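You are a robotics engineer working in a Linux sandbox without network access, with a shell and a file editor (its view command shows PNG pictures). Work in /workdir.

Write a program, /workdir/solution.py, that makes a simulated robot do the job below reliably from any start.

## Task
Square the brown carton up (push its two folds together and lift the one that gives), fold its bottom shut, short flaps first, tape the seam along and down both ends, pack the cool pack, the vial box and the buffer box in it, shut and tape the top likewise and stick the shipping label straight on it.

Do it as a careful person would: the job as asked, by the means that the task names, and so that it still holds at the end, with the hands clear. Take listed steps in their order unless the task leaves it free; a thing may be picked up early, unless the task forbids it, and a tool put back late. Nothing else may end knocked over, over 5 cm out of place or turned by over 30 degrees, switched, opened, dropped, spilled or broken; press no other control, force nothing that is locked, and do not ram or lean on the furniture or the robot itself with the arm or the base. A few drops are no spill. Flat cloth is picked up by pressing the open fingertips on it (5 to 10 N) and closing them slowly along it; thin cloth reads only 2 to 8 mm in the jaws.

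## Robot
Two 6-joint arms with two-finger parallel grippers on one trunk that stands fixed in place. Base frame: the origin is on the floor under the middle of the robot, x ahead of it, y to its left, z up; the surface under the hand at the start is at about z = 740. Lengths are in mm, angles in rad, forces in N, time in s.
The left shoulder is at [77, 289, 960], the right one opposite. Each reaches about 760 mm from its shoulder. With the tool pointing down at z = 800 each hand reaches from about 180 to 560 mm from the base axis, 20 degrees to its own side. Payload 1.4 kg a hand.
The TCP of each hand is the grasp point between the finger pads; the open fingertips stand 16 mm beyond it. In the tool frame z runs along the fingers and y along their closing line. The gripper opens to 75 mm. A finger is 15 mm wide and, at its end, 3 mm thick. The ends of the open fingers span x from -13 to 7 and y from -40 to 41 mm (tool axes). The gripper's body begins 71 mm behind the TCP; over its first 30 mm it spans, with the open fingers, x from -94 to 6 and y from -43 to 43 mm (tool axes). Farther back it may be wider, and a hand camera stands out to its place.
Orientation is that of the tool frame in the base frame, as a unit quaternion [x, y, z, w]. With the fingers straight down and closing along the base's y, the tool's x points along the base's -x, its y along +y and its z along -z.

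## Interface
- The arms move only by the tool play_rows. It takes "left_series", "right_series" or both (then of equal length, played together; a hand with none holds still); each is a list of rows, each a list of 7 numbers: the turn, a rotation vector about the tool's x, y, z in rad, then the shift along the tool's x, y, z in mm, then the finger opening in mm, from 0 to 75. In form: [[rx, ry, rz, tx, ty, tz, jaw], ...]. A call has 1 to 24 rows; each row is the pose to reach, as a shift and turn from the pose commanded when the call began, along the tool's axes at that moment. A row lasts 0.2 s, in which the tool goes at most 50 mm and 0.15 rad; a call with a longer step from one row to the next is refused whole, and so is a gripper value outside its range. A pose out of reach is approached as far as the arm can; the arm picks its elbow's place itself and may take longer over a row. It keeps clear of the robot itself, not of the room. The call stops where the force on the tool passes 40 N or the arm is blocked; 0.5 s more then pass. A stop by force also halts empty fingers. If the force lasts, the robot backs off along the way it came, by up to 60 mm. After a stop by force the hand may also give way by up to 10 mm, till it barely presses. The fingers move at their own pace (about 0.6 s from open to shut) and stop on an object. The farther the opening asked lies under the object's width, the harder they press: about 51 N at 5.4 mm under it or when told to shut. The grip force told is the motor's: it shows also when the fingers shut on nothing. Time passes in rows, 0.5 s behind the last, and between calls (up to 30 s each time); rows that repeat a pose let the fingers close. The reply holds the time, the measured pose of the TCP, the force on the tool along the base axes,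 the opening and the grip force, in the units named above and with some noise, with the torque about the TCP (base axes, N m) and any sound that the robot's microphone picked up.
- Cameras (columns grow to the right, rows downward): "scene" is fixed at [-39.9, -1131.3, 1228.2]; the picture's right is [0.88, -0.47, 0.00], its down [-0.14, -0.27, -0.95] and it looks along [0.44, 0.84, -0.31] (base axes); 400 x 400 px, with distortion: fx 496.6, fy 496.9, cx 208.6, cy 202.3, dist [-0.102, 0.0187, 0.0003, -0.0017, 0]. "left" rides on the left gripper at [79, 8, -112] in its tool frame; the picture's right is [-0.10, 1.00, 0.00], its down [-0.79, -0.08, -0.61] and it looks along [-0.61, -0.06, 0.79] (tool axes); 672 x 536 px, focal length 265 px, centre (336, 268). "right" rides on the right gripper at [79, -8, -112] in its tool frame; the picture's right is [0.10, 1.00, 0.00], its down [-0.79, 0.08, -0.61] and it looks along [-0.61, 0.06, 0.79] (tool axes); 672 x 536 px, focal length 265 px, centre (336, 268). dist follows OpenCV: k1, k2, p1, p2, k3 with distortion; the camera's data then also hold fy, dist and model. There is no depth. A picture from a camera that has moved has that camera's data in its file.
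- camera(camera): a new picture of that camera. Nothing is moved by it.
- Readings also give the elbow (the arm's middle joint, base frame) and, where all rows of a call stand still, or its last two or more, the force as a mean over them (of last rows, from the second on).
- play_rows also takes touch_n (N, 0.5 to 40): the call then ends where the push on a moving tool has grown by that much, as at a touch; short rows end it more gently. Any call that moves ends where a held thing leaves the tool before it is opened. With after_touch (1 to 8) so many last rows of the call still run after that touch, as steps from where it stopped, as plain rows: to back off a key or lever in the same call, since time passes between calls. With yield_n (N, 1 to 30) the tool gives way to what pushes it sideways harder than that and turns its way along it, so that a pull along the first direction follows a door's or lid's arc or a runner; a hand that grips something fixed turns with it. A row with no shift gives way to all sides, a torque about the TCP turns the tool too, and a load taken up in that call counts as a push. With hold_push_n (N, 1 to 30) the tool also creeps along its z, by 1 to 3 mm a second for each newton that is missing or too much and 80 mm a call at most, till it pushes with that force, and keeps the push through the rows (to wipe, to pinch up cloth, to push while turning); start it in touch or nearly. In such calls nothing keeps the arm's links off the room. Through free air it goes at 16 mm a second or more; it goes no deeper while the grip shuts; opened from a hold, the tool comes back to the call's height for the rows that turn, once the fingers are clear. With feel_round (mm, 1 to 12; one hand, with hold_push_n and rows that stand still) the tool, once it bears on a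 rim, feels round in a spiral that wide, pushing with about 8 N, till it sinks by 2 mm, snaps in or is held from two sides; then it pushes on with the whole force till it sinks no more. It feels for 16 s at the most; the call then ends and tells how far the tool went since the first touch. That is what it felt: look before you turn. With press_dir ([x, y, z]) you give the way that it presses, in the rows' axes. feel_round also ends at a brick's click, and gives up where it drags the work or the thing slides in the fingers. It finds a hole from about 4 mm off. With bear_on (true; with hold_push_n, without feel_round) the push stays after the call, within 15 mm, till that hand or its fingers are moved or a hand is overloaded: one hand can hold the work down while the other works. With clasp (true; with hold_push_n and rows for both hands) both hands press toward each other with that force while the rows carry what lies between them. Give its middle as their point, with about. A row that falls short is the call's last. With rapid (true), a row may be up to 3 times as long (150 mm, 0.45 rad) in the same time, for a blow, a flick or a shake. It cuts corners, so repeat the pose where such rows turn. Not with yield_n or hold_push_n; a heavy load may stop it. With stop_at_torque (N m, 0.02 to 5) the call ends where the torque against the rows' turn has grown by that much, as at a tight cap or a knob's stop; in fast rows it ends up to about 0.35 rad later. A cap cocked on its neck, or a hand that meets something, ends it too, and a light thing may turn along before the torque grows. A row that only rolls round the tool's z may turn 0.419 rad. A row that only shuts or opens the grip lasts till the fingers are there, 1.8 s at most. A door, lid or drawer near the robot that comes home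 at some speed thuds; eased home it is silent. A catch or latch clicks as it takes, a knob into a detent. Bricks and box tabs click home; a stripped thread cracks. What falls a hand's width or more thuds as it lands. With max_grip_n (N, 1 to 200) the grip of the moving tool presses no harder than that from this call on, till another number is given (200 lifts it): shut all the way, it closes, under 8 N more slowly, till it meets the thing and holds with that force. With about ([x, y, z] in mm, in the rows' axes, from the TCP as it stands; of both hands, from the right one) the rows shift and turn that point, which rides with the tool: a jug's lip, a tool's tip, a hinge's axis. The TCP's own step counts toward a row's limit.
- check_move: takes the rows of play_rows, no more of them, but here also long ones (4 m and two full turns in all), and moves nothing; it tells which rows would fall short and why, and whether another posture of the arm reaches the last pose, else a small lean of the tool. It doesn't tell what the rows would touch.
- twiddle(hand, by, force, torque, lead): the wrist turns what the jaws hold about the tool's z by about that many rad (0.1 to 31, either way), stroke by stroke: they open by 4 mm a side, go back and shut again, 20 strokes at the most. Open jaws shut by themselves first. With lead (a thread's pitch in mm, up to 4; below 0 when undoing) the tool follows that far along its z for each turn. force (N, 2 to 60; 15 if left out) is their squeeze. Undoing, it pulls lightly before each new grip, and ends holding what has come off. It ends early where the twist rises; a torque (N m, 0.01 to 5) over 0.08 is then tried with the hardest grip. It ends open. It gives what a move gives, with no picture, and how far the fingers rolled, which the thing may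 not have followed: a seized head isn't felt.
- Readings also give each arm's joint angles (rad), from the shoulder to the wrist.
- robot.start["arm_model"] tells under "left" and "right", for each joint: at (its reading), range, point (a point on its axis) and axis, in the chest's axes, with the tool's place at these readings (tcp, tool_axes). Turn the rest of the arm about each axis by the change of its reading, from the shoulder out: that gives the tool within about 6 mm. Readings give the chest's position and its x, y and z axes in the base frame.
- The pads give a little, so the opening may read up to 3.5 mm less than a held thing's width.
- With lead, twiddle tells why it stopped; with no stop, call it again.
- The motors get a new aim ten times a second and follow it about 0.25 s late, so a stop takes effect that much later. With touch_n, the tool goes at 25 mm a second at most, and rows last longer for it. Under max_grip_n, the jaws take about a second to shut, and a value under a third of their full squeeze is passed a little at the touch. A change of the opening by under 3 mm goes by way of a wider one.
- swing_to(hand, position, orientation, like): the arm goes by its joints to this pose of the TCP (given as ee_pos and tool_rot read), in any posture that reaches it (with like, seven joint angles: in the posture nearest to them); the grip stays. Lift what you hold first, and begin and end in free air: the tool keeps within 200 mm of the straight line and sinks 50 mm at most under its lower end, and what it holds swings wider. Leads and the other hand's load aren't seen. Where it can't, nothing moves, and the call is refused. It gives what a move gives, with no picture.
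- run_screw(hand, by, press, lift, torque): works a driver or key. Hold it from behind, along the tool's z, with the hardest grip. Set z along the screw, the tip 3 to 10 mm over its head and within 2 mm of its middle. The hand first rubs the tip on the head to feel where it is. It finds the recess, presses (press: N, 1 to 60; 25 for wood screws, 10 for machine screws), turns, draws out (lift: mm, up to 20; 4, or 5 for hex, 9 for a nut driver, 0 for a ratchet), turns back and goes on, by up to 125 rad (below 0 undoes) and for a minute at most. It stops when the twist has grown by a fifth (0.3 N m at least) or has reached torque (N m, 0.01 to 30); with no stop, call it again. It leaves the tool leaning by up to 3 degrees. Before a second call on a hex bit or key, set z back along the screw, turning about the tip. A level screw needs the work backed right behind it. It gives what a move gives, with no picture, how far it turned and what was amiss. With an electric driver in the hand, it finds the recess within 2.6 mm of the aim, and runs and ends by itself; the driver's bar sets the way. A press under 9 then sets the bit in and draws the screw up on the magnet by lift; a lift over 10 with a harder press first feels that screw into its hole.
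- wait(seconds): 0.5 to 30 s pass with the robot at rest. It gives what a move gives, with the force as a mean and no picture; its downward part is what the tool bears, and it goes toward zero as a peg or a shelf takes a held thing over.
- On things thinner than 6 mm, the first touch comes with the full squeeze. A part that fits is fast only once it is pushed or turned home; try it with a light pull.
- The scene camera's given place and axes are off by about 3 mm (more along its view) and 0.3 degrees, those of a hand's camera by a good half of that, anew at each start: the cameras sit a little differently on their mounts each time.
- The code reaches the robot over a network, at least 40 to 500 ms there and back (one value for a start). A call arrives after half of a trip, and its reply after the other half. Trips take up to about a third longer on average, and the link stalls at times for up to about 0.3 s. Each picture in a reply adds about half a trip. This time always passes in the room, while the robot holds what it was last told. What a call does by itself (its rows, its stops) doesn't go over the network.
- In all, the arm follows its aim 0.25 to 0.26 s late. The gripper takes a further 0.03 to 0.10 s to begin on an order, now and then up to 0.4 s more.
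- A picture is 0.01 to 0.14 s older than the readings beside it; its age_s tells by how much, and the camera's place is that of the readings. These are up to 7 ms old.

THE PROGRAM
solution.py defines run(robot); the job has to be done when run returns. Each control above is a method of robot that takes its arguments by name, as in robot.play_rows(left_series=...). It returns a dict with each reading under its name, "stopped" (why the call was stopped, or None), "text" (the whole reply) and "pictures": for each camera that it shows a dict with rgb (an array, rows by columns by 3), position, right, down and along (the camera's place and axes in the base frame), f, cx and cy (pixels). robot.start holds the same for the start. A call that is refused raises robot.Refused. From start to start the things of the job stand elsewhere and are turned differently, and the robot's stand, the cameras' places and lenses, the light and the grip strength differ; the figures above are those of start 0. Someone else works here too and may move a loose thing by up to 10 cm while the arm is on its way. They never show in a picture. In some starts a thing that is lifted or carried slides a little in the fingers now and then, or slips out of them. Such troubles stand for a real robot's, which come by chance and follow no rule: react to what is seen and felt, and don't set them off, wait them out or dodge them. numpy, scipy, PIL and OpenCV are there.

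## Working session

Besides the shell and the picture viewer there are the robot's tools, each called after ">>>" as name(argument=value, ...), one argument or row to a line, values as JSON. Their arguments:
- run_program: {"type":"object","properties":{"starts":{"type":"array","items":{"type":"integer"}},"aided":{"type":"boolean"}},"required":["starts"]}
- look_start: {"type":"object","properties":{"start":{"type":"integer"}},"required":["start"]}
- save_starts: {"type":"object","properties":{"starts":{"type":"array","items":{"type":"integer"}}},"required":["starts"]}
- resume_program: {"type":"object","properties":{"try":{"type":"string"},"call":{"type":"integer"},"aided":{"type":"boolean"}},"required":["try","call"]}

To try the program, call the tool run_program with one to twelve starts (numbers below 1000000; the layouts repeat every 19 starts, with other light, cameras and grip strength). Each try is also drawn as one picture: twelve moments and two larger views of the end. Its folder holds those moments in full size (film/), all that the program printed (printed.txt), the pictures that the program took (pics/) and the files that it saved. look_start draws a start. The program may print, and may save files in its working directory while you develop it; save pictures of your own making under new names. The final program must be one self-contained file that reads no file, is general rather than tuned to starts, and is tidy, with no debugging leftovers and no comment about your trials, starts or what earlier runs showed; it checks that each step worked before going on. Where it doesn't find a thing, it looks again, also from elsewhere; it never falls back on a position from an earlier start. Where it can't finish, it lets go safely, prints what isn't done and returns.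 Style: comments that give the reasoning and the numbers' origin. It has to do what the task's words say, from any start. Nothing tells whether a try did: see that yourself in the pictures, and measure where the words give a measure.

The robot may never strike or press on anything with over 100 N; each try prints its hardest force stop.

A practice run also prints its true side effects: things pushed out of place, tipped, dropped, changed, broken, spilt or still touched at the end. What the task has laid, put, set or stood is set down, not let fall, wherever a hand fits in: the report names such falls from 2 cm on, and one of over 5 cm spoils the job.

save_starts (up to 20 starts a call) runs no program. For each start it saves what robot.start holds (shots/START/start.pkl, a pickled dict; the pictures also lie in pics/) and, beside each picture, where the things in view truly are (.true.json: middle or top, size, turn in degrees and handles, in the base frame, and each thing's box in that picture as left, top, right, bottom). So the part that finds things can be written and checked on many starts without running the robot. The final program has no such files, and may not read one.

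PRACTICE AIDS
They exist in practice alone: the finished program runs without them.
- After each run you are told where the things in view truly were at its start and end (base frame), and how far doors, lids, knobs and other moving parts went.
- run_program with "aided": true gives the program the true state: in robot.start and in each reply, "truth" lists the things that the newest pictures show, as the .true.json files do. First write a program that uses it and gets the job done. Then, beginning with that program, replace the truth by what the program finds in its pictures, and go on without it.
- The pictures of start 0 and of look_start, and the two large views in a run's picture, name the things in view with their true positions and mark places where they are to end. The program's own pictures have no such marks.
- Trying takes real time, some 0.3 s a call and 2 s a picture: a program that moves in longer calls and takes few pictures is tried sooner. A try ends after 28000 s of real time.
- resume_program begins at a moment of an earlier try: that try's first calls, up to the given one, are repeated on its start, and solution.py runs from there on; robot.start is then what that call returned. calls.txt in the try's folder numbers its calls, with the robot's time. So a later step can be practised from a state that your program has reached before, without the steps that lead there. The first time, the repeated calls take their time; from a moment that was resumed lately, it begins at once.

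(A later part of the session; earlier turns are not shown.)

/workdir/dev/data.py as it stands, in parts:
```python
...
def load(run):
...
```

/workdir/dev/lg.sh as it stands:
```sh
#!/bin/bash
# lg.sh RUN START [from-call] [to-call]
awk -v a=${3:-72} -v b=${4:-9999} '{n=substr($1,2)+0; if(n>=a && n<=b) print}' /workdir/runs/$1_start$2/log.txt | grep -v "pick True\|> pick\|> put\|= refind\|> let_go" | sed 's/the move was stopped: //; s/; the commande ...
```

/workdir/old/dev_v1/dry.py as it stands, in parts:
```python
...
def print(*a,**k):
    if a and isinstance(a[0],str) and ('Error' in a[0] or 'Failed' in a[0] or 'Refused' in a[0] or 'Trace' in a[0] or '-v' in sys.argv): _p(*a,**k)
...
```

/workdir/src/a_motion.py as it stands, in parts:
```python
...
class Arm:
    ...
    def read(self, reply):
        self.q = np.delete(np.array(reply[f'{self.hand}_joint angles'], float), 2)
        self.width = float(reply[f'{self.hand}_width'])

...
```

>>> run_program(
  starts=[43,44,45,48,50,51,53,54,55],
  aided=true,
)

```text
start 43: the program ran to its end; ended at 1507 s after 840 calls; force stops 0; side effects: none; picture: runs/082_start43/film.png
truly, at the start (base frame, mm): brown carton middle [450.0, -10.0, 742.0], turned -88.0 degrees; cool pack middle [457.0, 330.0, 752.0], turned -12.0 degrees; brown carton inside top [405.0, -12.0, 818.0], turned -88.0 degrees; vial box middle [437.0, 212.0, 760.0], turned -17.0 degrees; buffer box middle [648.0, 206.0, 758.0], turned -141.0 degrees; shipping label middle [650.0, -275.0, 815.0], turned -90.0 degrees; brown carton front bottom flap middle [361.0, -14.0, 742.0], turned to 0.0 degrees (shut 90.0, open 0.0); brown carton back bottom flap middle [367.0, -163.0, 751.0], turned to 0.0 degrees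 (shut 90.0, open 0.0); brown carton left bottom flap middle [364.0, 22.0, 748.0], turned to 0.0 degrees (shut 90.0, open 0.0); brown carton right bottom flap middle [372.0, -198.0, 744.0], turned to -0.0 degrees (shut 90.0, open 0.0); brown carton back wall middle [455.0, -160.0, 751.0], turned to 178.0 degrees (shut 90.0, open 0.0); brown carton left wall middle [449.0, 25.0, 748.0], turned to 2.0 degrees (shut 90.0, open 0.0); brown carton right wall middle [457.0, -195.0, 744.0], turned to 2.0 degrees (shut 90.0, open 0.0); brown carton front top flap middle [539.0, -7.0, 742.0], turned to 0.0 degrees (shut 90.0, open 0.0); brown carton back top flap middle [544.0, -157.0, 751.0], turned to 0.0 degrees (shut 90.0, open 0.0); brown carton left top flap middle [534.0, 28.0, 748.0], turned to 0.0 degrees (shut 90.0, open 0.0)
truly, at the end (base frame, mm): brown carton middle [442.0, 30.0, 792.0], turned -88.0 degrees; shipping label middle [327.0, 27.0, 845.0], turned 2.0 degrees; red tape gun middle [490.0, -401.0, 769.0], turned 10.0 degrees; brown carton left wall middle [361.0, 138.0, 792.0], turned to 89.0 degrees (shut 90.0, open 0.0); brown carton left top flap middle [363.0, 100.0, 839.0], turned to 89.8 degrees (shut 90.0, open 0.0); brown carton right wall middle [370.0, -86.0, 792.0], turned to 89.0 degrees (shut 90.0, open 0.0); brown carton right top flap middle [368.0, -48.0, 839.0], turned to 89.8 degrees (shut 90.0, open 0.0); brown carton back top flap middle [327.0, 23.0, 843.0], turned to 90.1 degrees (shut 90.0, open 0.0); brown carton front top flap middle [404.0, 29.0, 843.0], turned to 90.2 degrees (shut 90.0, open 0.0); label feeder middle [676.0, -275.0, 777.0], turned -90.0 degrees
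truly, parts that move: brown carton front bottom flap turns from 90 (shut) to 0 (open) degrees: 0 at the start, 0 to 90.4 on the way, 90 at the end; brown carton back bottom flap turns from 90 (shut) to 0 (open) degrees: 0 at the start, -0.5 to 90.3 on the way, 90 at the end; brown carton left bottom flap turns from 90 (shut) to 0 (open) degrees: 0 at the start, 0 to 146.6 on the way, 89.7 at the end; brown carton right bottom flap turns from 90 (shut) to 0 (open) degrees: -0 at the start, -0 to 144.6 on the way, 89.7 at the end; brown carton back wall turns from 90 (shut) to 0 (open) degrees: 178 at the start, 45 to 178 on the way, 91 at the end; brown carton left wall turns from 90 (shut) to 0 (open) degrees: 2 at the start, 2 to 135 on the way, 89 at the end; brown carton right wall turns from 90 (shut) to 0 (open) degrees: 2 at the start, 2 to 135 on the way, 89 at the end; brown carton front top flap turns from 90 (shut) to 0 (open) degrees: 0 at the start, -6.3 to 90.3 on the way, 90.2 at the end
Trouble: the move was stopped: injected
Trouble: the move was stopped: injected
Trouble: the move was stopped: injected
The carton is packed, taped and labelled.

start 44: the program ran to its end; ended at 2240 s after 1336 calls; force stops 0; side effects: none; picture: runs/082_start44/film.png
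truly, at the start (base frame, mm): brown carton middle [365.0, -142.0, 742.0], turned -105.0 degrees; cool pack middle [276.0, 215.0, 752.0], turned 59.0 degrees; brown carton inside top [321.0, -131.0, 818.0], turned -105.0 degrees; vial box middle [282.0, 71.0, 760.0], turned 60.0 degrees; buffer box middle [427.0, 134.0, 758.0], turned 61.0 degrees; shipping label middle [538.0, -436.0, 815.0], turned -101.0 degrees; brown carton front bottom flap middle [279.0, -120.0, 742.0], turned to 0.0 degrees (shut 90.0, open 0.0); brown carton back bottom flap middle [241.0, -265.0, 751.0], turned to 0.0 degrees (shut 90.0, open 0.0); brown carton left bottom flap middle [291.0, -87.0, 748.0], turned to 0.0 degrees (shut 90.0, open 0.0); brown carton back wall middle [327.0, -288.0, 751.0], turned to 178.0 degrees (shut 90.0, open 0.0); brown carton left wall middle [373.0, -108.0, 748.0], turned to 2.0 degrees (shut 90.0, open 0.0); brown carton right bottom flap middle [236.0, -300.0, 744.0], turned to -0.0 degrees (shut 90.0, open 0.0); brown carton front top flap middle [451.0, -165.0, 742.0], turned to 0.0 degrees (shut 90.0, open 0.0); brown carton left top flap middle [456.0, -130.0, 748.0], turned to 0.0 degrees (shut 90.0, open 0.0); brown carton back top flap middle [413.0, -310.0, 751.0], turned to 0.0 degrees (shut 90.0, open 0.0); leaflet middle [640.0, -85.0, 873.0], turned -98.0 degrees
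truly, at the end (base frame, mm): brown carton middle [297.0, 26.0, 866.0], turned -89.0 degrees; cool pack middle [276.0, 215.0, 752.0], turned 59.0 degrees; brown carton inside top [374.0, 28.0, 911.0], turned -89.0 degrees; vial box middle [210.0, -465.0, 760.0], turned 56.0 degrees; buffer box middle [500.0, 234.0, 758.0], turned -90.0 degrees; shipping label middle [538.0, -436.0, 815.0], turned -101.0 degrees; red tape gun middle [392.0, -453.0, 788.0], turned 59.0 degrees; brown carton left wall middle [371.0, 137.0, 866.0], turned to 87.8 degrees (shut 90.0, open 0.0); label feeder middle [563.0, -441.0, 777.0], turned -101.0 degrees; brown carton left bottom flap middle [371.0, 99.0, 914.0], turned to 88.7 degrees (shut 90.0, open 0.0); brown carton right wall middle [377.0, -87.0, 866.0], turned to 87.8 degrees (shut 90.0, open 0.0); brown carton left top flap middle [371.0, 137.0, 782.0], turned to 0.0 degrees (shut 90.0, open 0.0); brown carton right bottom flap middle [377.0, -48.0, 914.0], turned to 88.7 degrees (shut 90.0, open 0.0); brown carton front bottom flap middle [327.0, 27.0, 941.0], turned to 52.0 degrees (shut 90.0, open 0.0); brown carton right top flap middle [376.0, -87.0, 782.0], turned to -0.0 degrees (shut 90.0, open 0.0); brown carton back bottom flap middle [420.0, 24.0, 940.0], turned to 53.3 degrees (shut 90.0, open 0.0)
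truly, parts that move: brown carton front bottom flap turns from 90 (shut) to 0 (open) degrees: 0 at the start, 0 to 89 on the way, 52 at the end; brown carton back bottom flap turns from 90 (shut) to 0 (open) degrees: 0 at the start, -0.7 to 90.3 on the way, 53.3 at the end; brown carton left bottom flap turns from 90 (shut) to 0 (open) degrees: 0 at the start, 0 to 144.2 on the way, 88.7 at the end; brown carton back wall turns from 90 (shut) to 0 (open) degrees: 178 at the start, 45 to 178 on the way, 92.2 at the end; brown carton left wall turns from 90 (shut) to 0 (open) degrees: 2 at the start, 2 to 135 on the way, 87.8 at the end; brown carton right bottom flap turns from 90 (shut) to 0 (open) degrees: -0 at the start, -0 to 142.6 on the way, 88.7 at the end; brown carton front top flap turns from 90 (shut) to 0 (open) degrees: 0 at the start, -1.4 to 0.9 on the way, 0 at the end; brown carton left top flap turns from 90 (shut) to 0 (open) degrees: 0 at the start, 0 to 0 on the way, 0 at the end
Trouble: the move was stopped: injected
Trouble: the move was stopped: injected
Trouble: the move was stopped: injected
Trouble: the move was stopped: injected
Trouble: the tape gun cannot be taken
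Trouble: the tape gun cannot be taken
Trouble: the tape gun cannot be taken
Trouble: the tape gun cannot be taken
Trouble: the tape gun cannot be taken
Trouble: the tape gun cannot be taken
Trouble: the tape gun cannot be taken
Trouble: the tape gun is not to be seen
Trouble: the tape gun cannot be taken
Trouble: the tape gun cannot be taken
Trouble: the tape gun cannot be taken
Trouble: the tape gun cannot be taken
Not done: shutting and taping its bottom; turning it over; packing the three items; shutting and taping its top; sticking the label on; putting the tape gun back

start 45: the program ran to its end; ended at 1578 s after 773 calls; force stops 0; side effects: sh gun on the floor; picture: runs/082_start45/film.png
truly, at the start (base frame, mm): brown carton middle [415.0, 75.0, 742.0], turned -90.0 degrees; cool pack middle [554.0, 380.0, 752.0], turned 157.0 degrees; brown carton inside top [370.0, 75.0, 818.0], turned -90.0 degrees; vial box middle [370.0, 260.0, 760.0], turned -2.0 degrees; buffer box middle [502.0, 255.0, 758.0], turned -47.0 degrees; shipping label middle [600.0, -225.0, 815.0], turned -90.0 degrees; brown carton back bottom flap middle [326.0, -75.0, 751.0], turned to 0.0 degrees (shut 90.0, open 0.0); brown carton right bottom flap middle [330.0, -110.0, 744.0], turned to -0.0 degrees (shut 90.0, open 0.0); brown carton front bottom flap middle [326.0, 75.0, 742.0], turned to 0.0 degrees (shut 90.0, open 0.0); brown carton back wall middle [415.0, -75.0, 751.0], turned to 178.0 degrees (shut 90.0, open 0.0); brown carton left bottom flap middle [330.0, 110.0, 748.0], turned to 0.0 degrees (shut 90.0, open 0.0); brown carton right wall middle [415.0, -110.0, 744.0], turned to 2.0 degrees (shut 90.0, open 0.0); brown carton left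 wall middle [415.0, 110.0, 748.0], turned to 2.0 degrees (shut 90.0, open 0.0); brown carton back top flap middle [504.0, -75.0, 751.0], turned to 0.0 degrees (shut 90.0, open 0.0); brown carton right top flap middle [500.0, -110.0, 744.0], turned to -0.0 degrees (shut 90.0, open 0.0); brown carton left top flap middle [500.0, 110.0, 748.0], turned to 0.0 degrees (shut 90.0, open 0.0)
truly, at the end (base frame, mm): brown carton middle [460.0, 6.0, 866.0], turned 95.0 degrees; brown carton inside top [383.0, 0.0, 911.0], turned 95.0 degrees; vial box middle [331.0, 300.0, 760.0], turned 45.0 degrees; shipping label middle [600.0, -225.0, 815.0], turned -90.0 degrees; brown carton right wall middle [374.0, 112.0, 866.0], turned to 89.4 degrees (shut 90.0, open 0.0); brown carton left wall middle [392.0, -111.0, 866.0], turned to 89.4 degrees (shut 90.0, open 0.0); brown carton right bottom flap middle [377.0, 74.0, 912.0], turned to 92.1 degrees (shut 90.0, open 0.0); brown carton left bottom flap middle [390.0, -73.0, 911.0], turned to 92.6 degrees (shut 90.0, open 0.0); brown carton right top flap middle [374.0, 112.0, 782.0], turned to -0.0 degrees (shut 90.0, open 0.0); brown carton left top flap middle [392.0, -111.0, 782.0], turned to 0.0 degrees (shut 90.0, open 0.0); rotor bucket middle [575.0, -650.0, 784.0], turned -95.0 degrees; label feeder middle [626.0, -225.0, 777.0], turned -90.0 degrees; brown carton back bottom flap middle [345.0, -2.0, 917.0], turned to 90.4 degrees (shut 90.0, open 0.0); brown carton front bottom flap middle [422.0, 3.0, 917.0], turned to 90.5 degrees (shut 90.0, open 0.0); brown carton back wall middle [307.0, -5.0, 866.0], turned to 90.6 degrees (shut 90.0, open 0.0)
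truly, parts that move: brown carton back bottom flap turns from 90 (shut) to 0 (open) degrees: 0 at the start, -1.1 to 90.7 on the way, 90.4 at the end; brown carton right bottom flap turns from 90 (shut) to 0 (open) degrees: -0 at the start, -0 to 143.5 on the way, 92.1 at the end; brown carton front bottom flap turns from 90 (shut) to 0 (open) degrees: 0 at the start, 0 to 90.6 on the way, 90.5 at the end; brown carton back wall turns from 90 (shut) to 0 (open) degrees: 178 at the start, 45 to 178 on the way, 90.6 at the end; brown carton left bottom flap turns from 90 (shut) to 0 (open) degrees: 0 at the start, 0 to 144 on the way, 92.6 at the end; brown carton right wall turns from 90 (shut) to 0 (open) degrees: 2 at the start, 2 to 135 on the way, 89.4 at the end; brown carton left wall turns from 90 (shut) to 0 (open) degrees: 2 at the start, 2 to 135 on the way, 89.4 at the end; brown carton back top flap turns from 90 (shut) to 0 (open) degrees: 0 at the start, 0 to 2.2 on the way, 0.6 at the end
Trouble: the move was stopped: injected
Trouble: the move was stopped: injected
Trouble: the tape gun has fallen where it cannot be picked up
Trouble: the tape gun is not to be seen
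Trouble: the tape gun has fallen where it cannot be picked up
Trouble: the tape gun has fallen where it cannot be picked up
Trouble: the tape gun has fallen where it cannot be picked up
Trouble: the tape gun is not to be seen
Trouble: the tape gun is not to be seen
Trouble: the tape gun cannot be taken
Trouble: the tape gun is not to be seen
Trouble: the tape gun has fallen where it cannot be picked up
Trouble: the tape gun is not to be seen
Trouble: the tape gun is not to be seen
Trouble: the tape gun is not to be seen
Trouble: the tape gun has fallen where it cannot be picked up
Trouble: the tape gun is not to be seen
Not done: shutting and taping its bottom; turning it over; packing the three items; shutting and taping its top; sticking the label on; putting the tape gun back

start 48: the program ran to its end; ended at 1164 s after 627 calls; force stops 0; side effects: sh vials was dropped, not set down; vial box was let fall 18 cm into its place; picture: runs/082_start48/film.png
truly, at the start (base frame, mm): brown carton middle [467.0, -68.0, 742.0], turned -68.0 degrees; cool pack middle [454.0, 350.0, 752.0], turned 169.0 degrees; brown carton inside top [426.0, -85.0, 818.0], turned -68.0 degrees; vial box middle [449.0, 132.0, 760.0], turned 132.0 degrees; buffer box middle [587.0, 269.0, 758.0], turned 32.0 degrees; shipping label middle [700.0, -329.0, 815.0], turned -106.0 degrees; brown carton left bottom flap middle [375.0, -68.0, 748.0], turned to 0.0 degrees (shut 90.0, open 0.0); brown carton front bottom flap middle [385.0, -102.0, 742.0], turned to 0.0 degrees (shut 90.0, open 0.0); brown carton back bottom flap middle [442.0, -240.0, 751.0], turned to 0.0 degrees (shut 90.0, open 0.0); brown carton left wall middle [453.0, -36.0, 748.0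], turned to 2.0 degrees (shut 90.0, open 0.0); brown carton right bottom flap middle [459.0, -271.0, 744.0], turned to -0.0 degrees (shut 90.0, open 0.0); brown carton back wall middle [524.0, -207.0, 751.0], turned to 178.0 degrees (shut 90.0, open 0.0); brown carton right wall middle [537.0, -239.0, 744.0], turned to 2.0 degrees (shut 90.0, open 0.0); brown carton left top flap middle [532.0, -3.0, 748.0], turned to 0.0 degrees (shut 90.0, open 0.0); brown carton front top flap middle [549.0, -34.0, 742.0], turned to 0.0 degrees (shut 90.0, open 0.0); brown carton back top flap middle [606.0, -173.0, 751.0], turned to 0.0 degrees (shut 90.0, open 0.0)
truly, at the end (base frame, mm): brown carton middle [298.0, 15.0, 792.0], turned 89.0 degrees; cool pack middle [414.0, 14.0, 759.0], turned 90.0 degrees; vial box middle [404.0, 167.0, 760.0], turned -170.0 degrees; buffer box middle [587.0, 269.0, 758.0], turned 32.0 degrees; shipping label middle [700.0, -329.0, 815.0], turned -106.0 degrees; brown carton right top flap middle [376.0, 127.0, 877.0], turned to 0.0 degrees (shut 90.0, open 0.0); red tape gun middle [525.0, -499.0, 769.0], turned -1.0 degrees; brown carton left top flap middle [373.0, -96.0, 877.0], turned to 1.4 degrees (shut 90.0, open 0.0); brown carton right wall middle [376.0, 127.0, 792.0], turned to 89.1 degrees (shut 90.0, open 0.0); brown carton left wall middle [373.0, -97.0, 792.0], turned to 89.1 degrees (shut 90.0, open 0.0); brown carton front top flap middle [298.0, 15.0, 881.0], turned to 0.8 degrees (shut 90.0, open 0.0); brown carton right bottom flap middle [376.0, 89.0, 746.0], turned to 90.0 degrees (shut 90.0, open 0.0); brown carton back top flap middle [452.0, 15.0, 881.0], turned to -1.2 degrees (shut 90.0, open 0.0)
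truly, parts that move: brown carton left bottom flap turns from 90 (shut) to 0 (open) degrees: 0 at the start, 0 to 140.7 on the way, 90 at the end; brown carton front bottom flap turns from 90 (shut) to 0 (open) degrees: 0 at the start, 0 to 90.6 on the way, 90.3 at the end; brown carton back bottom flap turns from 90 (shut) to 0 (open) degrees: 0 at the start, -1.1 to 90.8 on the way, 90.3 at the end; brown carton left wall turns from 90 (shut) to 0 (open) degrees: 2 at the start, 2 to 135 on the way, 89.1 at the end; brown carton right bottom flap turns from 90 (shut) to 0 (open) degrees: -0 at the start, -0 to 149 on the way, 90 at the end; brown carton back wall turns from 90 (shut) to 0 (open) degrees: 178 at the start, 45 to 178 on the way, 90.9 at the end; brown carton right wall turns from 90 (shut) to 0 (open) degrees: 2 at the start, 2 to 135 on the way, 89.1 at the end; brown carton left top flap turns from 90 (shut) to 0 (open) degrees: 0 at the start, 0 to 4.8 on the way, 1.4 at the end
Trouble: the move was stopped: injected
Trouble: the move was stopped: injected
Trouble: the vial box cannot be taken
Trouble: the vial box cannot be taken
Trouble: the vial box cannot be taken
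Trouble: the vial box cannot be taken
Trouble: the vial box cannot be taken
Trouble: the vial box cannot be taken
Trouble: the vial box cannot be taken
Not done: packing the three items; shutting and taping its top; sticking the label on

start 50: the program ran to its end; ended at 1175 s after 622 calls; force stops 0; side effects: none; picture: runs/082_start50/film.png
truly, at the start (base frame, mm): brown carton middle [355.0, -95.0, 742.0], turned -86.0 degrees; cool pack middle [411.0, 135.0, 752.0], turned -164.0 degrees; brown carton inside top [310.0, -98.0, 818.0], turned -86.0 degrees; vial box middle [534.0, 123.0, 760.0], turned 83.0 degrees; buffer box middle [374.0, 248.0, 758.0], turned -18.0 degrees; shipping label middle [635.0, -395.0, 815.0], turned -101.0 degrees; brown carton back wall middle [365.0, -245.0, 751.0], turned to 178.0 degrees (shut 90.0, open 0.0); brown carton back bottom flap middle [276.0, -251.0, 751.0], turned to 0.0 degrees (shut 90.0, open 0.0); brown carton right wall middle [367.0, -280.0, 744.0], turned to 2.0 degrees (shut 90.0, open 0.0); brown carton back top flap middle [453.0, -239.0, 751.0], turned to 0.0 degrees (shut 90.0, open 0.0); brown carton left wall middle [353.0, -60.0, 748.0], turned to 2.0 degrees (shut 90.0, open 0.0); brown carton front bottom flap middle [266.0, -101.0, 742.0], turned to 0.0 degrees (shut 90.0, open 0.0); brown carton right bottom flap middle [282.0, -286.0, 744.0], turned to -0.0 degrees (shut 90.0, open 0.0); brown carton front top flap middle [444.0, -90.0, 742.0], turned to 0.0 degrees (shut 90.0, open 0.0); brown carton left bottom flap middle [268.0, -66.0, 748.0], turned to 0.0 degrees (shut 90.0, open 0.0); brown carton right top flap middle [452.0, -275.0, 744.0], turned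 to -0.0 degrees (shut 90.0, open 0.0)
truly, at the end (base frame, mm): brown carton middle [314.0, 87.0, 866.0], turned -91.0 degrees; brown carton inside top [391.0, 86.0, 911.0], turned -91.0 degrees; vial box middle [549.0, 121.0, 760.0], turned 90.0 degrees; buffer box middle [305.0, 245.0, 758.0], turned -89.0 degrees; shipping label middle [635.0, -395.0, 815.0], turned -101.0 degrees; brown carton left wall middle [393.0, 197.0, 866.0], turned to 89.6 degrees (shut 90.0, open 0.0); brown carton left bottom flap middle [392.0, 159.0, 910.0], turned to 95.0 degrees (shut 90.0, open 0.0); red tape gun middle [457.0, -545.0, 769.0], turned 7.0 degrees; brown carton left top flap middle [393.0, 197.0, 782.0], turned to 0.1 degrees (shut 90.0, open 0.0); brown carton front bottom flap middle [353.0, 86.0, 917.0], turned to 90.6 degrees (shut 90.0, open 0.0); brown carton back bottom flap middle [430.0, 84.0, 917.0], turned to 90.6 degrees (shut 90.0, open 0.0); brown carton back wall middle [468.0, 84.0, 866.0], turned to 90.4 degrees (shut 90.0, open 0.0); brown carton front top flap middle [314.0, 87.0, 778.0], turned to -0.6 degrees (shut 90.0, open 0.0); label feeder middle [661.0, -400.0, 777.0], turned -101.0 degrees; brown carton right bottom flap middle [390.0, 11.0, 910.0], turned to 94.7 degrees (shut 90.0, open 0.0); brown carton right wall middle [390.0, -27.0, 866.0], turned to 89.6 degrees (shut 90.0, open 0.0)
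truly, parts that move: brown carton back wall turns from 90 (shut) to 0 (open) degrees: 178 at the start, 45 to 178 on the way, 90.4 at the end; brown carton back bottom flap turns from 90 (shut) to 0 (open) degrees: 0 at the start, -1.2 to 90.7 on the way, 90.6 at the end; brown carton right wall turns from 90 (shut) to 0 (open) degrees: 2 at the start, 2 to 135 on the way, 89.6 at the end; brown carton back top flap turns from 90 (shut) to 0 (open) degrees: 0 at the start, 0 to 3.8 on the way, 1.4 at the end; brown carton left wall turns from 90 (shut) to 0 (open) degrees: 2 at the start, 2 to 135 on the way, 89.6 at the end; brown carton front bottom flap turns from 90 (shut) to 0 (open) degrees: 0 at the start, 0 to 90.6 on the way, 90.6 at the end; brown carton right bottom flap turns from 90 (shut) to 0 (open) degrees: -0 at the start, -0 to 143.3 on the way, 94.7 at the end; brown carton front top flap turns from 90 (shut) to 0 (open) degrees: 0 at the start, -2.6 to 0.9 on the way, -0.6 at the end
Trouble: the move was stopped: injected
Trouble: the tape gun is not to be seen
Trouble: the tape gun is not to be seen
Trouble: the tape gun is not to be seen
Trouble: the tape gun is not to be seen
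Trouble: the tape gun is not to be seen
Trouble: the tape gun is not to be seen
Trouble: the tape gun is not to be seen
Trouble: the tape gun cannot be taken
Trouble: the tape gun is not to be seen
Not done: shutting and taping its bottom; turning it over; packing the three items; shutting and taping its top; sticking the label on

start 51: the program ran to its end; ended at 1921 s after 1046 calls; force stops 0; side effects: none; picture: runs/082_start51/film.png
truly, at the start (base frame, mm): brown carton middle [487.0, -41.0, 742.0], turned -93.0 degrees; cool pack middle [504.0, 305.0, 752.0], turned -142.0 degrees; brown carton inside top [442.0, -39.0, 818.0], turned -93.0 degrees; vial box middle [403.0, 155.0, 760.0], turned -135.0 degrees; buffer box middle [676.0, -153.0, 758.0], turned 75.0 degrees; shipping label middle [697.0, -350.0, 815.0], turned -123.0 degrees; brown carton back bottom flap middle [391.0, -187.0, 751.0], turned to 0.0 degrees (shut 90.0, open 0.0); brown carton right bottom flap middle [394.0, -222.0, 744.0], turned to -0.0 degrees (shut 90.0, open 0.0); brown carton back wall middle [480.0, -191.0, 751.0], turned to 178.0 degrees (shut 90.0, open 0.0); brown carton right wall middle [479.0, -226.0, 744.0], turned to 2.0 degrees (shut 90.0, open 0.0); brown carton front bottom flap middle [398.0, -37.0, 742.0], turned to 0.0 degrees (shut 90.0, open 0.0); brown carton left bottom flap middle [404.0, -2.0, 748.0], turned to 0.0 degrees (shut 90.0, open 0.0); brown carton back top flap middle [569.0, -195.0, 751.0], turned to 0.0 degrees (shut 90.0, open 0.0); brown carton left wall middle [488.0, -6.0, 748.0], turned to 2.0 degrees (shut 90.0, open 0.0); red tape gun middle [486.0, -410.0, 769.0], turned 8.0 degrees; brown carton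 front top flap middle [576.0, -45.0, 742.0], turned to 0.0 degrees (shut 90.0, open 0.0)
truly, at the end (base frame, mm): brown carton middle [443.0, 24.0, 792.0], turned -88.0 degrees; shipping label middle [325.0, 23.0, 846.0], turned 3.0 degrees; red tape gun middle [486.0, -410.0, 769.0], turned 8.0 degrees; brown carton left wall middle [362.0, 132.0, 792.0], turned to 89.1 degrees (shut 90.0, open 0.0); brown carton left top flap middle [364.0, 94.0, 839.0], turned to 89.8 degrees (shut 90.0, open 0.0); brown carton right wall middle [370.0, -91.0, 792.0], turned to 89.1 degrees (shut 90.0, open 0.0); brown carton right top flap middle [369.0, -53.0, 839.0], turned to 89.8 degrees (shut 90.0, open 0.0); brown carton back top flap middle [328.0, 18.0, 843.0], turned to 89.7 degrees (shut 90.0, open 0.0); brown carton front top flap middle [405.0, 23.0, 843.0], turned to 90.1 degrees (shut 90.0, open 0.0)
truly, parts that move: brown carton back bottom flap turns from 90 (shut) to 0 (open) degrees: 0 at the start, -1.1 to 90.5 on the way, 90 at the end; brown carton right bottom flap turns from 90 (shut) to 0 (open) degrees: -0 at the start, -0 to 145.8 on the way, 89.7 at the end; brown carton back wall turns from 90 (shut) to 0 (open) degrees: 178 at the start, 45 to 178 on the way, 90.9 at the end; brown carton right wall turns from 90 (shut) to 0 (open) degrees: 2 at the start, 2 to 135 on the way, 89.1 at the end; brown carton front bottom flap turns from 90 (shut) to 0 (open) degrees: 0 at the start, 0 to 90.5 on the way, 90 at the end; brown carton left bottom flap turns from 90 (shut) to 0 (open) degrees: 0 at the start, 0 to 146.4 on the way, 89.7 at the end; brown carton back top flap turns from 90 (shut) to 0 (open) degrees: 0 at the start, -1.3 to 90.3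 on the way, 89.7 at the end; brown carton left wall turns from 90 (shut) to 0 (open) degrees: 2 at the start, 2 to 135 on the way, 89.1 at the end
Trouble: the move was stopped: injected
Trouble: the move was stopped: injected
Trouble: the move was stopped: injected
Trouble: the move was stopped: injected
Trouble: the move was stopped: stopped in row 2 (right hand): the held thing left the tool; the commanded pose is now the measured one
Trouble: a hand does not get to its place
The carton is packed, taped and labelled.

start 53: the program ran to its end; ended at 2412 s after 1091 calls; force stops 0; side effects: none; picture: runs/082_start53/film.png
truly, at the start (base frame, mm): brown carton middle [372.0, -136.0, 742.0], turned -69.0 degrees; cool pack middle [387.0, 201.0, 752.0], turned -125.0 degrees; brown carton inside top [330.0, -152.0, 818.0], turned -69.0 degrees; vial box middle [321.0, 57.0, 760.0], turned -23.0 degrees; buffer box middle [508.0, 124.0, 758.0], turned 127.0 degrees; shipping label middle [568.0, -421.0, 815.0], turned -88.0 degrees; brown carton back bottom flap middle [342.0, -308.0, 751.0], turned to 0.0 degrees (shut 90.0, open 0.0); brown carton back wall middle [425.0, -276.0, 751.0], turned to 178.0 degrees (shut 90.0, open 0.0); brown carton front bottom flap middle [289.0, -167.0, 742.0], turned to 0.0 degrees (shut 90.0, open 0.0); brown carton right bottom flap middle [359.0, -339.0, 744.0], turned to -0.0 degrees (shut 90.0, open 0.0); brown carton right wall middle [438.0, -309.0, 744.0], turned to 2.0 degrees (shut 90.0, open 0.0); brown carton left bottom flap middle [280.0, -133.0, 748.0], turned to 0.0 degrees (shut 90.0, open 0.0); brown carton left wall middle [359.0, -103.0, 748.0], turned to 2.0 degrees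 (shut 90.0, open 0.0); brown carton back top flap middle [508.0, -244.0, 751.0], turned to 0.0 degrees (shut 90.0, open 0.0); brown carton front top flap middle [455.0, -104.0, 742.0], turned to 0.0 degrees (shut 90.0, open 0.0); brown carton left top flap middle [439.0, -73.0, 748.0], turned to 0.0 degrees (shut 90.0, open 0.0)
truly, at the end (base frame, mm): brown carton middle [441.0, 26.0, 792.0], turned -88.0 degrees; shipping label middle [326.0, 26.0, 845.0], turned 3.0 degrees; red tape gun middle [407.0, -590.0, 769.0], turned 13.0 degrees; label feeder middle [594.0, -420.0, 777.0], turned -88.0 degrees; brown carton left wall middle [359.0, 133.0, 792.0], turned to 88.9 degrees (shut 90.0, open 0.0); brown carton left top flap middle [362.0, 95.0, 839.0], turned to 89.8 degrees (shut 90.0, open 0.0); brown carton right wall middle [368.0, -90.0, 792.0], turned to 88.9 degrees (shut 90.0, open 0.0); brown carton right top flap middle [366.0, -52.0, 839.0], turned to 89.8 degrees (shut 90.0, open 0.0); brown carton back top flap middle [325.0, 19.0, 843.0], turned to 89.8 degrees (shut 90.0, open 0.0); brown carton front top flap middle [403.0, 24.0, 843.0], turned to 90.2 degrees (shut 90.0, open 0.0)
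truly, parts that move: brown carton back bottom flap turns from 90 (shut) to 0 (open) degrees: 0 at the start, -0.2 to 90.4 on the way, 90 at the end; brown carton back wall turns from 90 (shut) to 0 (open) degrees: 178 at the start, 45 to 178 on the way, 91.1 at the end; brown carton front bottom flap turns from 90 (shut) to 0 (open) degrees: 0 at the start, 0 to 90.3 on the way, 90 at the end; brown carton right bottom flap turns from 90 (shut) to 0 (open) degrees: -0 at the start, -0 to 149.6 on the way, 89.7 at the end; brown carton right wall turns from 90 (shut) to 0 (open) degrees: 2 at the start, 2 to 135 on the way, 88.9 at the end; brown carton left bottom flap turns from 90 (shut) to 0 (open) degrees: 0 at the start, 0 to 147.3 on the way, 89.7 at the end; brown carton left wall turns from 90 (shut) to 0 (open) degrees: 2 at the start, 2 to 135 on the way, 88.9 at the end; brown carton back top flap turns from 90 (shut) to 0 (open) degrees: 0 at the start, -1.4 to 90.3 on the way, 89.8 at the end
Trouble: the move was stopped: injected
Trouble: the move was stopped: injected
Trouble: the move was stopped: injected
Trouble: the move was stopped: injected
Trouble: the move was stopped: injected
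Trouble: the move was stopped: injected
The carton is packed, taped and labelled.

start 54: the program ran to its end; ended at 2965 s after 1188 calls; force stops 0; side effects: sh gun on the floor; picture: runs/082_start54/film.png
truly, at the start (base frame, mm): brown carton middle [427.0, -33.0, 742.0], turned -91.0 degrees; cool pack middle [492.0, 188.0, 752.0], turned -75.0 degrees; brown carton inside top [383.0, -31.0, 818.0], turned -91.0 degrees; vial box middle [369.0, 183.0, 760.0], turned 97.0 degrees; buffer box middle [597.0, 214.0, 758.0], turned -46.0 degrees; shipping label middle [680.0, -328.0, 815.0], turned -94.0 degrees; brown carton front bottom flap middle [339.0, -30.0, 742.0], turned to 0.0 degrees (shut 90.0, open 0.0); brown carton back bottom flap middle [335.0, -180.0, 751.0], turned to 0.0 degrees (shut 90.0, open 0.0); brown carton left bottom flap middle [343.0, 5.0, 748.0], turned to 0.0 degrees (shut 90.0, open 0.0); brown carton back wall middle [424.0, -182.0, 751.0], turned to 178.0 degrees (shut 90.0, open 0.0); brown carton left wall middle [428.0, 3.0, 748.0], turned to 2.0 degrees (shut 90.0, open 0.0); brown carton left top flap middle [513.0, 1.0, 748.0], turned to 0.0 degrees (shut 90.0, open 0.0); brown carton front top flap middle [516.0, -35.0, 742.0], turned to 0.0 degrees (shut 90.0, open 0.0); brown carton back top flap middle [513.0, -184.0, 751.0], turned to 0.0 degrees (shut 90.0, open 0.0)
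truly, at the end (base frame, mm): brown carton middle [296.0, 17.0, 792.0], turned 88.0 degrees; cool pack middle [413.0, 10.0, 759.0], turned -91.0 degrees; buffer box middle [347.0, 11.0, 805.0], turned -92.0 degrees; shipping label middle [680.0, -328.0, 815.0], turned -94.0 degrees; brown carton right wall middle [376.0, 127.0, 792.0], turned to 89.1 degrees (shut 90.0, open 0.0); brown carton right top flap middle [375.0, 89.0, 841.0], turned to 87.8 degrees (shut 90.0, open 0.0); brown carton left wall middle [369.0, -96.0, 792.0], turned to 89.1 degrees (shut 90.0, open 0.0); brown carton left top flap middle [370.0, -58.0, 841.0], turned to 87.7 degrees (shut 90.0, open 0.0); brown carton front top flap middle [325.0, 16.0, 867.0], turned to 50.9 degrees (shut 90.0, open 0.0); brown carton back top flap middle [419.0, 15.0, 866.0], turned to 52.6 degrees (shut 90.0, open 0.0)
truly, parts that move: brown carton front bottom flap turns from 90 (shut) to 0 (open) degrees: 0 at the start, 0 to 90.6 on the way, 90 at the end; brown carton back bottom flap turns from 90 (shut) to 0 (open) degrees: 0 at the start, -0.7 to 90.8 on the way, 90 at the end; brown carton left bottom flap turns from 90 (shut) to 0 (open) degrees: 0 at the start, 0 to 144.1 on the way, 89.7 at the end; brown carton back wall turns from 90 (shut) to 0 (open) degrees: 178 at the start, 45 to 178 on the way, 90.9 at the end; brown carton left wall turns from 90 (shut) to 0 (open) degrees: 2 at the start, 2 to 135 on the way, 89.1 at the end; brown carton left top flap turns from 90 (shut) to 0 (open) degrees: 0 at the start, 0 to 101.8 on the way, 87.7 at the end; brown carton front top flap turns from 90 (shut) to 0 (open) degrees: 0 at the start, -3 to 88.7 on the way, 50.9 at the end; brown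 carton back top flap turns from 90 (shut) to 0 (open) degrees: 0 at the start, -1.9 to 90.3 on the way, 52.6 at the end
Trouble: the move was stopped: injected
Trouble: the move was stopped: stopped in row 4 (left hand): the held thing left the tool; the commanded pose is now the measured one
Trouble: the move was stopped: injected
Trouble: the tape gun has fallen where it cannot be picked up
Trouble: the tape gun has fallen where it cannot be picked up
Trouble: the tape gun has fallen where it cannot be picked up
Trouble: the tape gun has fallen where it cannot be picked up
Trouble: the tape gun has fallen where it cannot be picked up
Trouble: the tape gun is not to be seen
Trouble: the tape gun has fallen where it cannot be picked up
Trouble: the tape gun cannot be taken
Trouble: the tape gun has fallen where it cannot be picked up
Trouble: the tape gun is not to be seen
Trouble: the tape gun is not to be seen
Trouble: the tape gun has fallen where it cannot be picked up
Trouble: the tape gun has fallen where it cannot be picked up
Trouble: the tape gun has fallen where it cannot be picked up
Trouble: the tape gun has fallen where it cannot be picked up
Not done: shutting and taping its top; sticking the label on; putting the tape gun back

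start 55: the program ran to its end; ended at 1562 s after 725 calls; force stops 0; side effects: none; picture: runs/082_start55/film.png
truly, at the start (base frame, mm): brown carton middle [393.0, -149.0, 742.0], turned -77.0 degrees; cool pack middle [232.0, 78.0, 752.0], turned 159.0 degrees; brown carton inside top [350.0, -159.0, 818.0], turned -77.0 degrees; vial box middle [474.0, 169.0, 760.0], turned 21.0 degrees; buffer box middle [362.0, 43.0, 758.0], turned -100.0 degrees; shipping label middle [538.0, -459.0, 815.0], turned -87.0 degrees; brown carton back bottom flap middle [340.0, -315.0, 751.0], turned to 0.0 degrees (shut 90.0, open 0.0); brown carton front bottom flap middle [307.0, -169.0, 742.0], turned to 0.0 degrees (shut 90.0, open 0.0); brown carton left bottom flap middle [302.0, -134.0, 748.0], turned to 0.0 degrees (shut 90.0, open 0.0); brown carton right bottom flap middle [352.0, -348.0, 744.0], turned to -0.0 degrees (shut 90.0, open 0.0); brown carton back wall middle [427.0, -295.0, 751.0], turned to 178.0 degrees (shut 90.0, open 0.0); brown carton left wall middle [385.0, -115.0, 748.0], turned to 2.0 degrees (shut 90.0, open 0.0); brown carton right wall middle [435.0, -329.0, 744.0], turned to 2.0 degrees (shut 90.0, open 0.0); brown carton left top flap middle [468.0, -95.0, 748.0], turned to 0.0 degrees (shut 90.0, open 0.0); brown carton back top flap middle [514.0, -275.0, 751.0], turned to 0.0 degrees (shut 90.0, open 0.0); brown carton front top flap middle [480.0, -129.0, 742.0], turned to 0.0 degrees (shut 90.0, open 0.0)
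truly, at the end (base frame, mm): brown carton middle [311.0, 0.0, 866.0], turned -89.0 degrees; cool pack middle [257.0, -506.0, 752.0], turned -133.0 degrees; brown carton inside top [388.0, 1.0, 911.0], turned -89.0 degrees; buffer box middle [306.0, 242.0, 758.0], turned -90.0 degrees; shipping label middle [538.0, -459.0, 815.0], turned -87.0 degrees; red tape gun middle [201.0, -441.0, 767.0], turned 68.0 degrees; label feeder middle [564.0, -458.0, 777.0], turned -87.0 degrees; brown carton right wall middle [390.0, -112.0, 866.0], turned to 89.3 degrees (shut 90.0, open 0.0); brown carton left wall middle [387.0, 112.0, 866.0], turned to 89.3 degrees (shut 90.0, open 0.0); brown carton right bottom flap middle [390.0, -74.0, 909.0], turned to 96.4 degrees (shut 90.0, open 0.0); brown carton left bottom flap middle [387.0, 74.0, 909.0], turned to 96.3 degrees (shut 90.0, open 0.0); brown carton right top flap middle [390.0, -112.0, 782.0], turned to -0.0 degrees (shut 90.0, open 0.0); brown carton left top flap middle [387.0, 112.0, 782.0], turned to 0.0 degrees (shut 90.0, open 0.0); brown carton front bottom flap middle [350.0, 0.0, 917.0], turned to 90.7 degrees (shut 90.0, open 0.0); brown carton back bottom flap middle [427.0, 0.0, 917.0], turned to 90.7 degrees (shut 90.0, open 0.0)
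truly, parts that move: brown carton back bottom flap turns from 90 (shut) to 0 (open) degrees: 0 at the start, -1.2 to 90.8 on the way, 90.7 at the end; brown carton front bottom flap turns from 90 (shut) to 0 (open) degrees: 0 at the start, 0 to 90.7 on the way, 90.7 at the end; brown carton left bottom flap turns from 90 (shut) to 0 (open) degrees: 0 at the start, 0 to 146.1 on the way, 96.3 at the end; brown carton right bottom flap turns from 90 (shut) to 0 (open) degrees: -0 at the start, -0 to 144.3 on the way, 96.4 at the end; brown carton back wall turns from 90 (shut) to 0 (open) degrees: 178 at the start, 45 to 178 on the way, 90.7 at the end; brown carton left wall turns from 90 (shut) to 0 (open) degrees: 2 at the start, 2 to 135 on the way, 89.3 at the end; brown carton right wall turns from 90 (shut) to 0 (open) degrees: 2 at the start, 2 to 135 on the way, 89.3 at the end; brown carton left top flap turns from 90 (shut) to 0 (open) degrees: 0 at the start, 0 to 0 on the way, 0 at the end
Trouble: the move was stopped: injected
Trouble: the tape gun is not to be seen
Trouble: the tape gun is not to be seen
Trouble: the tape gun is not to be seen
Trouble: the tape gun is not to be seen
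Trouble: the tape gun is not to be seen
Trouble: the tape gun is not to be seen
Trouble: the tape gun is not to be seen
Trouble: the tape gun is not to be seen
Trouble: the tape gun is not to be seen
Trouble: the tape gun is not to be seen
Trouble: the tape gun is not to be seen
Trouble: the tape gun is not to be seen
Trouble: the tape gun is not to be seen
Trouble: the tape gun is not to be seen
Trouble: the tape gun is not to be seen
Not done: shutting and taping its bottom; turning it over; packing the three items; shutting and taping its top; sticking the label on; putting the tape gun back
```

```bash
cd /workdir && for s in 43 44 45 48 50 51 53 54 55; do echo "== $s"; dev/lg.sh 082 $s | awk '/INJECT|left the tool$/{print; f=1; next} f&&/= search|= seen_inside True|FAILED the/{print "    " $0; f=0}' | cut -c1-170; done
```

```text
== 43
#231 t422 INJECT tape gun [411.7, -472.0, 942.4] 0.1
    #245 t446 = search [ 446.3 -492.9] 99.7° s0.95 | err [-1.7 -4.9] -0.3°
#548 t985 INJECT buffer box [362.2, 12.0, 900.5] 0.0
#646 t1171 INJECT tape gun [357.6, -301.4, 1093.4] 0.0
    #654 t1182 = search [ 385.4 -473.4] 52.6° s0.93 | err [-1.6 -4.4] 0.6°
== 44
#263 t507 INJECT tape gun [366.7, -501.5, 1004.1] 0.1
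    #277 t533 = search hub [ 379.8 -522.3] 70.3° s0.46 | true {'centre': [377.0, -518.0, 767.0], 'yaw': 73.0, 'tilt': 176}
#355 t674 INJECT tape gun [350.9, -520.0, 848.0] 0.0
    #366 t698 = search [ 393. -570.6] -63.8° s0.98 | err [ 2. -3.6] 0.2°
#381 t726 INJECT tape gun [304.9, -619.2, 848.7] 0.1
    #392 t750 = search [ 361.7 -580. ] 23.6° s0.96 | err [-0.3 -3. ] 0.6°
#457 t858 INJECT tape gun [366.0, -369.7, 1102.8] 0.0
    #475 t892 = search [ 385.8 -454.8] 61.1° s0.42 | err [-6.2 -1.8] 2.1°
== 45
#98 t179 INJECT tape gun [390.1, -398.9, 851.8] 0.0
#335 t627 INJECT tape gun [455.1, -417.6, 1035.8] 0.0
    #357 t667 = search hub [438.7 471.4] 86.7° s0.55 | true {'centre': [473.0, -449.0, 839.0], 'yaw': 71.0, 'tilt': 1}
== 48
#334 t618 INJECT tape gun [410.0, -332.4, 1162.9] 0.0
    #345 t639 = search [ 475.5 -539.5] 53.6° s0.92 | err [-2.5 1.5] 0.6°
#460 t848 INJECT vial box [395.1, 173.9, 977.0] 0.9
    #483 t888 = search [405.8 171.1] 10.0° s0.71 | err [1.8 4.1] -0.0°
== 50
#288 t509 INJECT tape gun [395.6, -167.7, 1185.6] 0.0
    #318 t566 FAILED the tape gun is not to be seen search:1504 < recover_gun:2699 < seal_bottom:2832
== 51
#273 t507 INJECT tape gun [452.7, -518.0, 804.5] 21.5
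    #291 t538 = search [ 451.5 -474.7] 70.2° s0.96 | err [-1.5 2.3] 0.2°
#428 t801 INJECT cool pack [456.8, 136.4, 1021.3] 0.0
    #445 t839 = search [642.1 251.2] 95.0° s0.67 | err [4.1 0.2] -0.0°
#631 t1203 INJECT tape gun [347.8, -333.4, 1090.2] 0.0
    #642 t1218 = search roll [ 383.4 -478. ] 77.4° s0.46 | true {'centre': [351.0, -474.0, 789.0], 'yaw': 81.0, 'tilt': 90}
#687 t1290 INJECT tape gun [450.2, -497.4, 861.1] 0.0
    #695 t1302 = search [ 466.7 -486.7] 58.0° s0.96 | err [-2.3 2.3] 1.0°
#715 t1331 STOPPED stopped in row 2 (right hand): the held thing left the tool
    #723 t1342 = search [ 451.6 -487.8] 59.4° s0.95 | err [-1.4 2.2] 0.4°
== 53
#263 t586 INJECT tape gun [327.5, -510.6, 835.5] 0.1
    #277 t616 = search [ 362.5 -497.5] 52.4° s0.96 | err [-2.5 -1.5] 0.4°
#528 t1163 INJECT cool pack [433.5, 232.7, 812.9] 0.0
    #549 t1218 = search [431.7 238.2] 89.5° s0.67 | err [2.7 3.2] -0.5°
#608 t1347 INJECT vial box [545.7, 172.0, 952.3] 0.1
    #626 t1396 = search [552.8 176.6] 102.7° s0.59 | err [-0.2 0.6] 0.7°
#672 t1502 INJECT buffer box [374.9, 15.3, 935.4] 0.0
#758 t1701 INJECT tape gun [342.9, -180.7, 1007.8] 22.2
    #779 t1742 = search [ 347.8 -399.4] 56.1° s0.98 | err [-2.2 -0.4] 0.1°
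#921 t2050 INJECT tape gun [373.6, -300.5, 1098.6] 0.3
    #932 t2069 = search [ 411.4 -461.4] 69.2° s0.94 | err [-2.6 -2.4] 0.2°
== 54
#137 t270 INJECT vial box [347.7, 344.1, 824.6] 0.0
#441 t924 STOPPED stopped in row 4 (left hand): the held thing left the tool
    #463 t975 = search [348.1 355.8] 90.7° s0.63 | err [3.1 4.8] -0.3°
#600 t1281 INJECT tape gun [385.1, -332.4, 1077.1] 0.1
    #615 t1306 = search both [392.3 -97.4] 79.5° s0.60 | true {'centre': [432.0, -472.0, 841.0], 'yaw': 71.0, 'tilt': 1}
== 55
#293 t554 INJECT tape gun [383.3, -313.3, 1207.1] 0.0
    #322 t618 FAILED the tape gun is not to be seen search:1504 < recover_gun:2699 < seal_bottom:2832
```

```bash
cd /workdir && python3 - <<'EOF'
import glob,re,pickle,os
tot=0
for d in sorted(glob.glob('runs/0[78]*_start*')):
    if not os.path.exists(d+'/log.txt'): continue
    L=open(d+'/log.txt').read().splitlines()
    if not L or not L[-1].startswith('#'): continue
    n=int(L[-1].split()[0][1:])
    if n<300: continue
    tot+=1
    C={c[0]:c[1] for c in pickle.load(open(d+'/calls.pkl','rb'))} if os.path.exists(d+'/calls.pkl') else {}
    o=[]
    for l in L:
        if 'FAILED' in l and ('left the tool' in l or 'slipped' in l):
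            k=int(l.split()[0][1:]); h='left' if 'left hand' in l else 'right'
            o.append(f"{l.split()[0]} {h} {[round(v) for v in C[k][h+'_ee_pos']] if k in C else ''} "+'<'.join(re.findall(r'(\w+):\d+',l)[1:4]))
    if o: print(d[5:],n,' | '.join(o))
print(tot)
EOF
```

```text
074_start7 410 #120 left [373, 260, 807] move<pick<park
075_start10 774 #566 right  seal<seal_top
075_start12 885 #696 right  seal<seal_top
075_start13 462 #350 right  seal<seal_bottom
075_start3 1330 #220 right  seal<seal_bottom | #785 right  seal<seal_top | #814 right  seal<seal_top
075_start7 509 #237 right [415, -397, 1090] move<tape_half<seal
075_start9 1725 #276 right  seal<seal_bottom
076_start0 799 #472 left [299, 260, 808] move<pick<pack
076_start1 470 #325 right [404, -431, 969] move<tape_half<seal
076_start5 537 #440 right [335, -412, 1019] pick<pack<pack_items
078_start1 1101 #959 right [396, -378, 1001] move<tape_half<seal
078_start17 1001 #107 right [343, -135, 835] play<travel<put
078_start5 554 #384 left [455, 330, 834] play<travel<lay_in
078_start7 659 #238 right  gauge_gun<gauge_gun<tape_half
079_start28 482 #360 right [376, -323, 1187] move<tape_half<seal
079_start31 488 #273 right [389, -356, 1122] move<tape_half<seal | #426 right [390, -175, 1067] settle<_set<tape_half
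082_start51 1046 #717 right [431, -564, 811] settle<_set<put
082_start54 1188 #443 left [342, 350, 805] move<pick<pack
49
```

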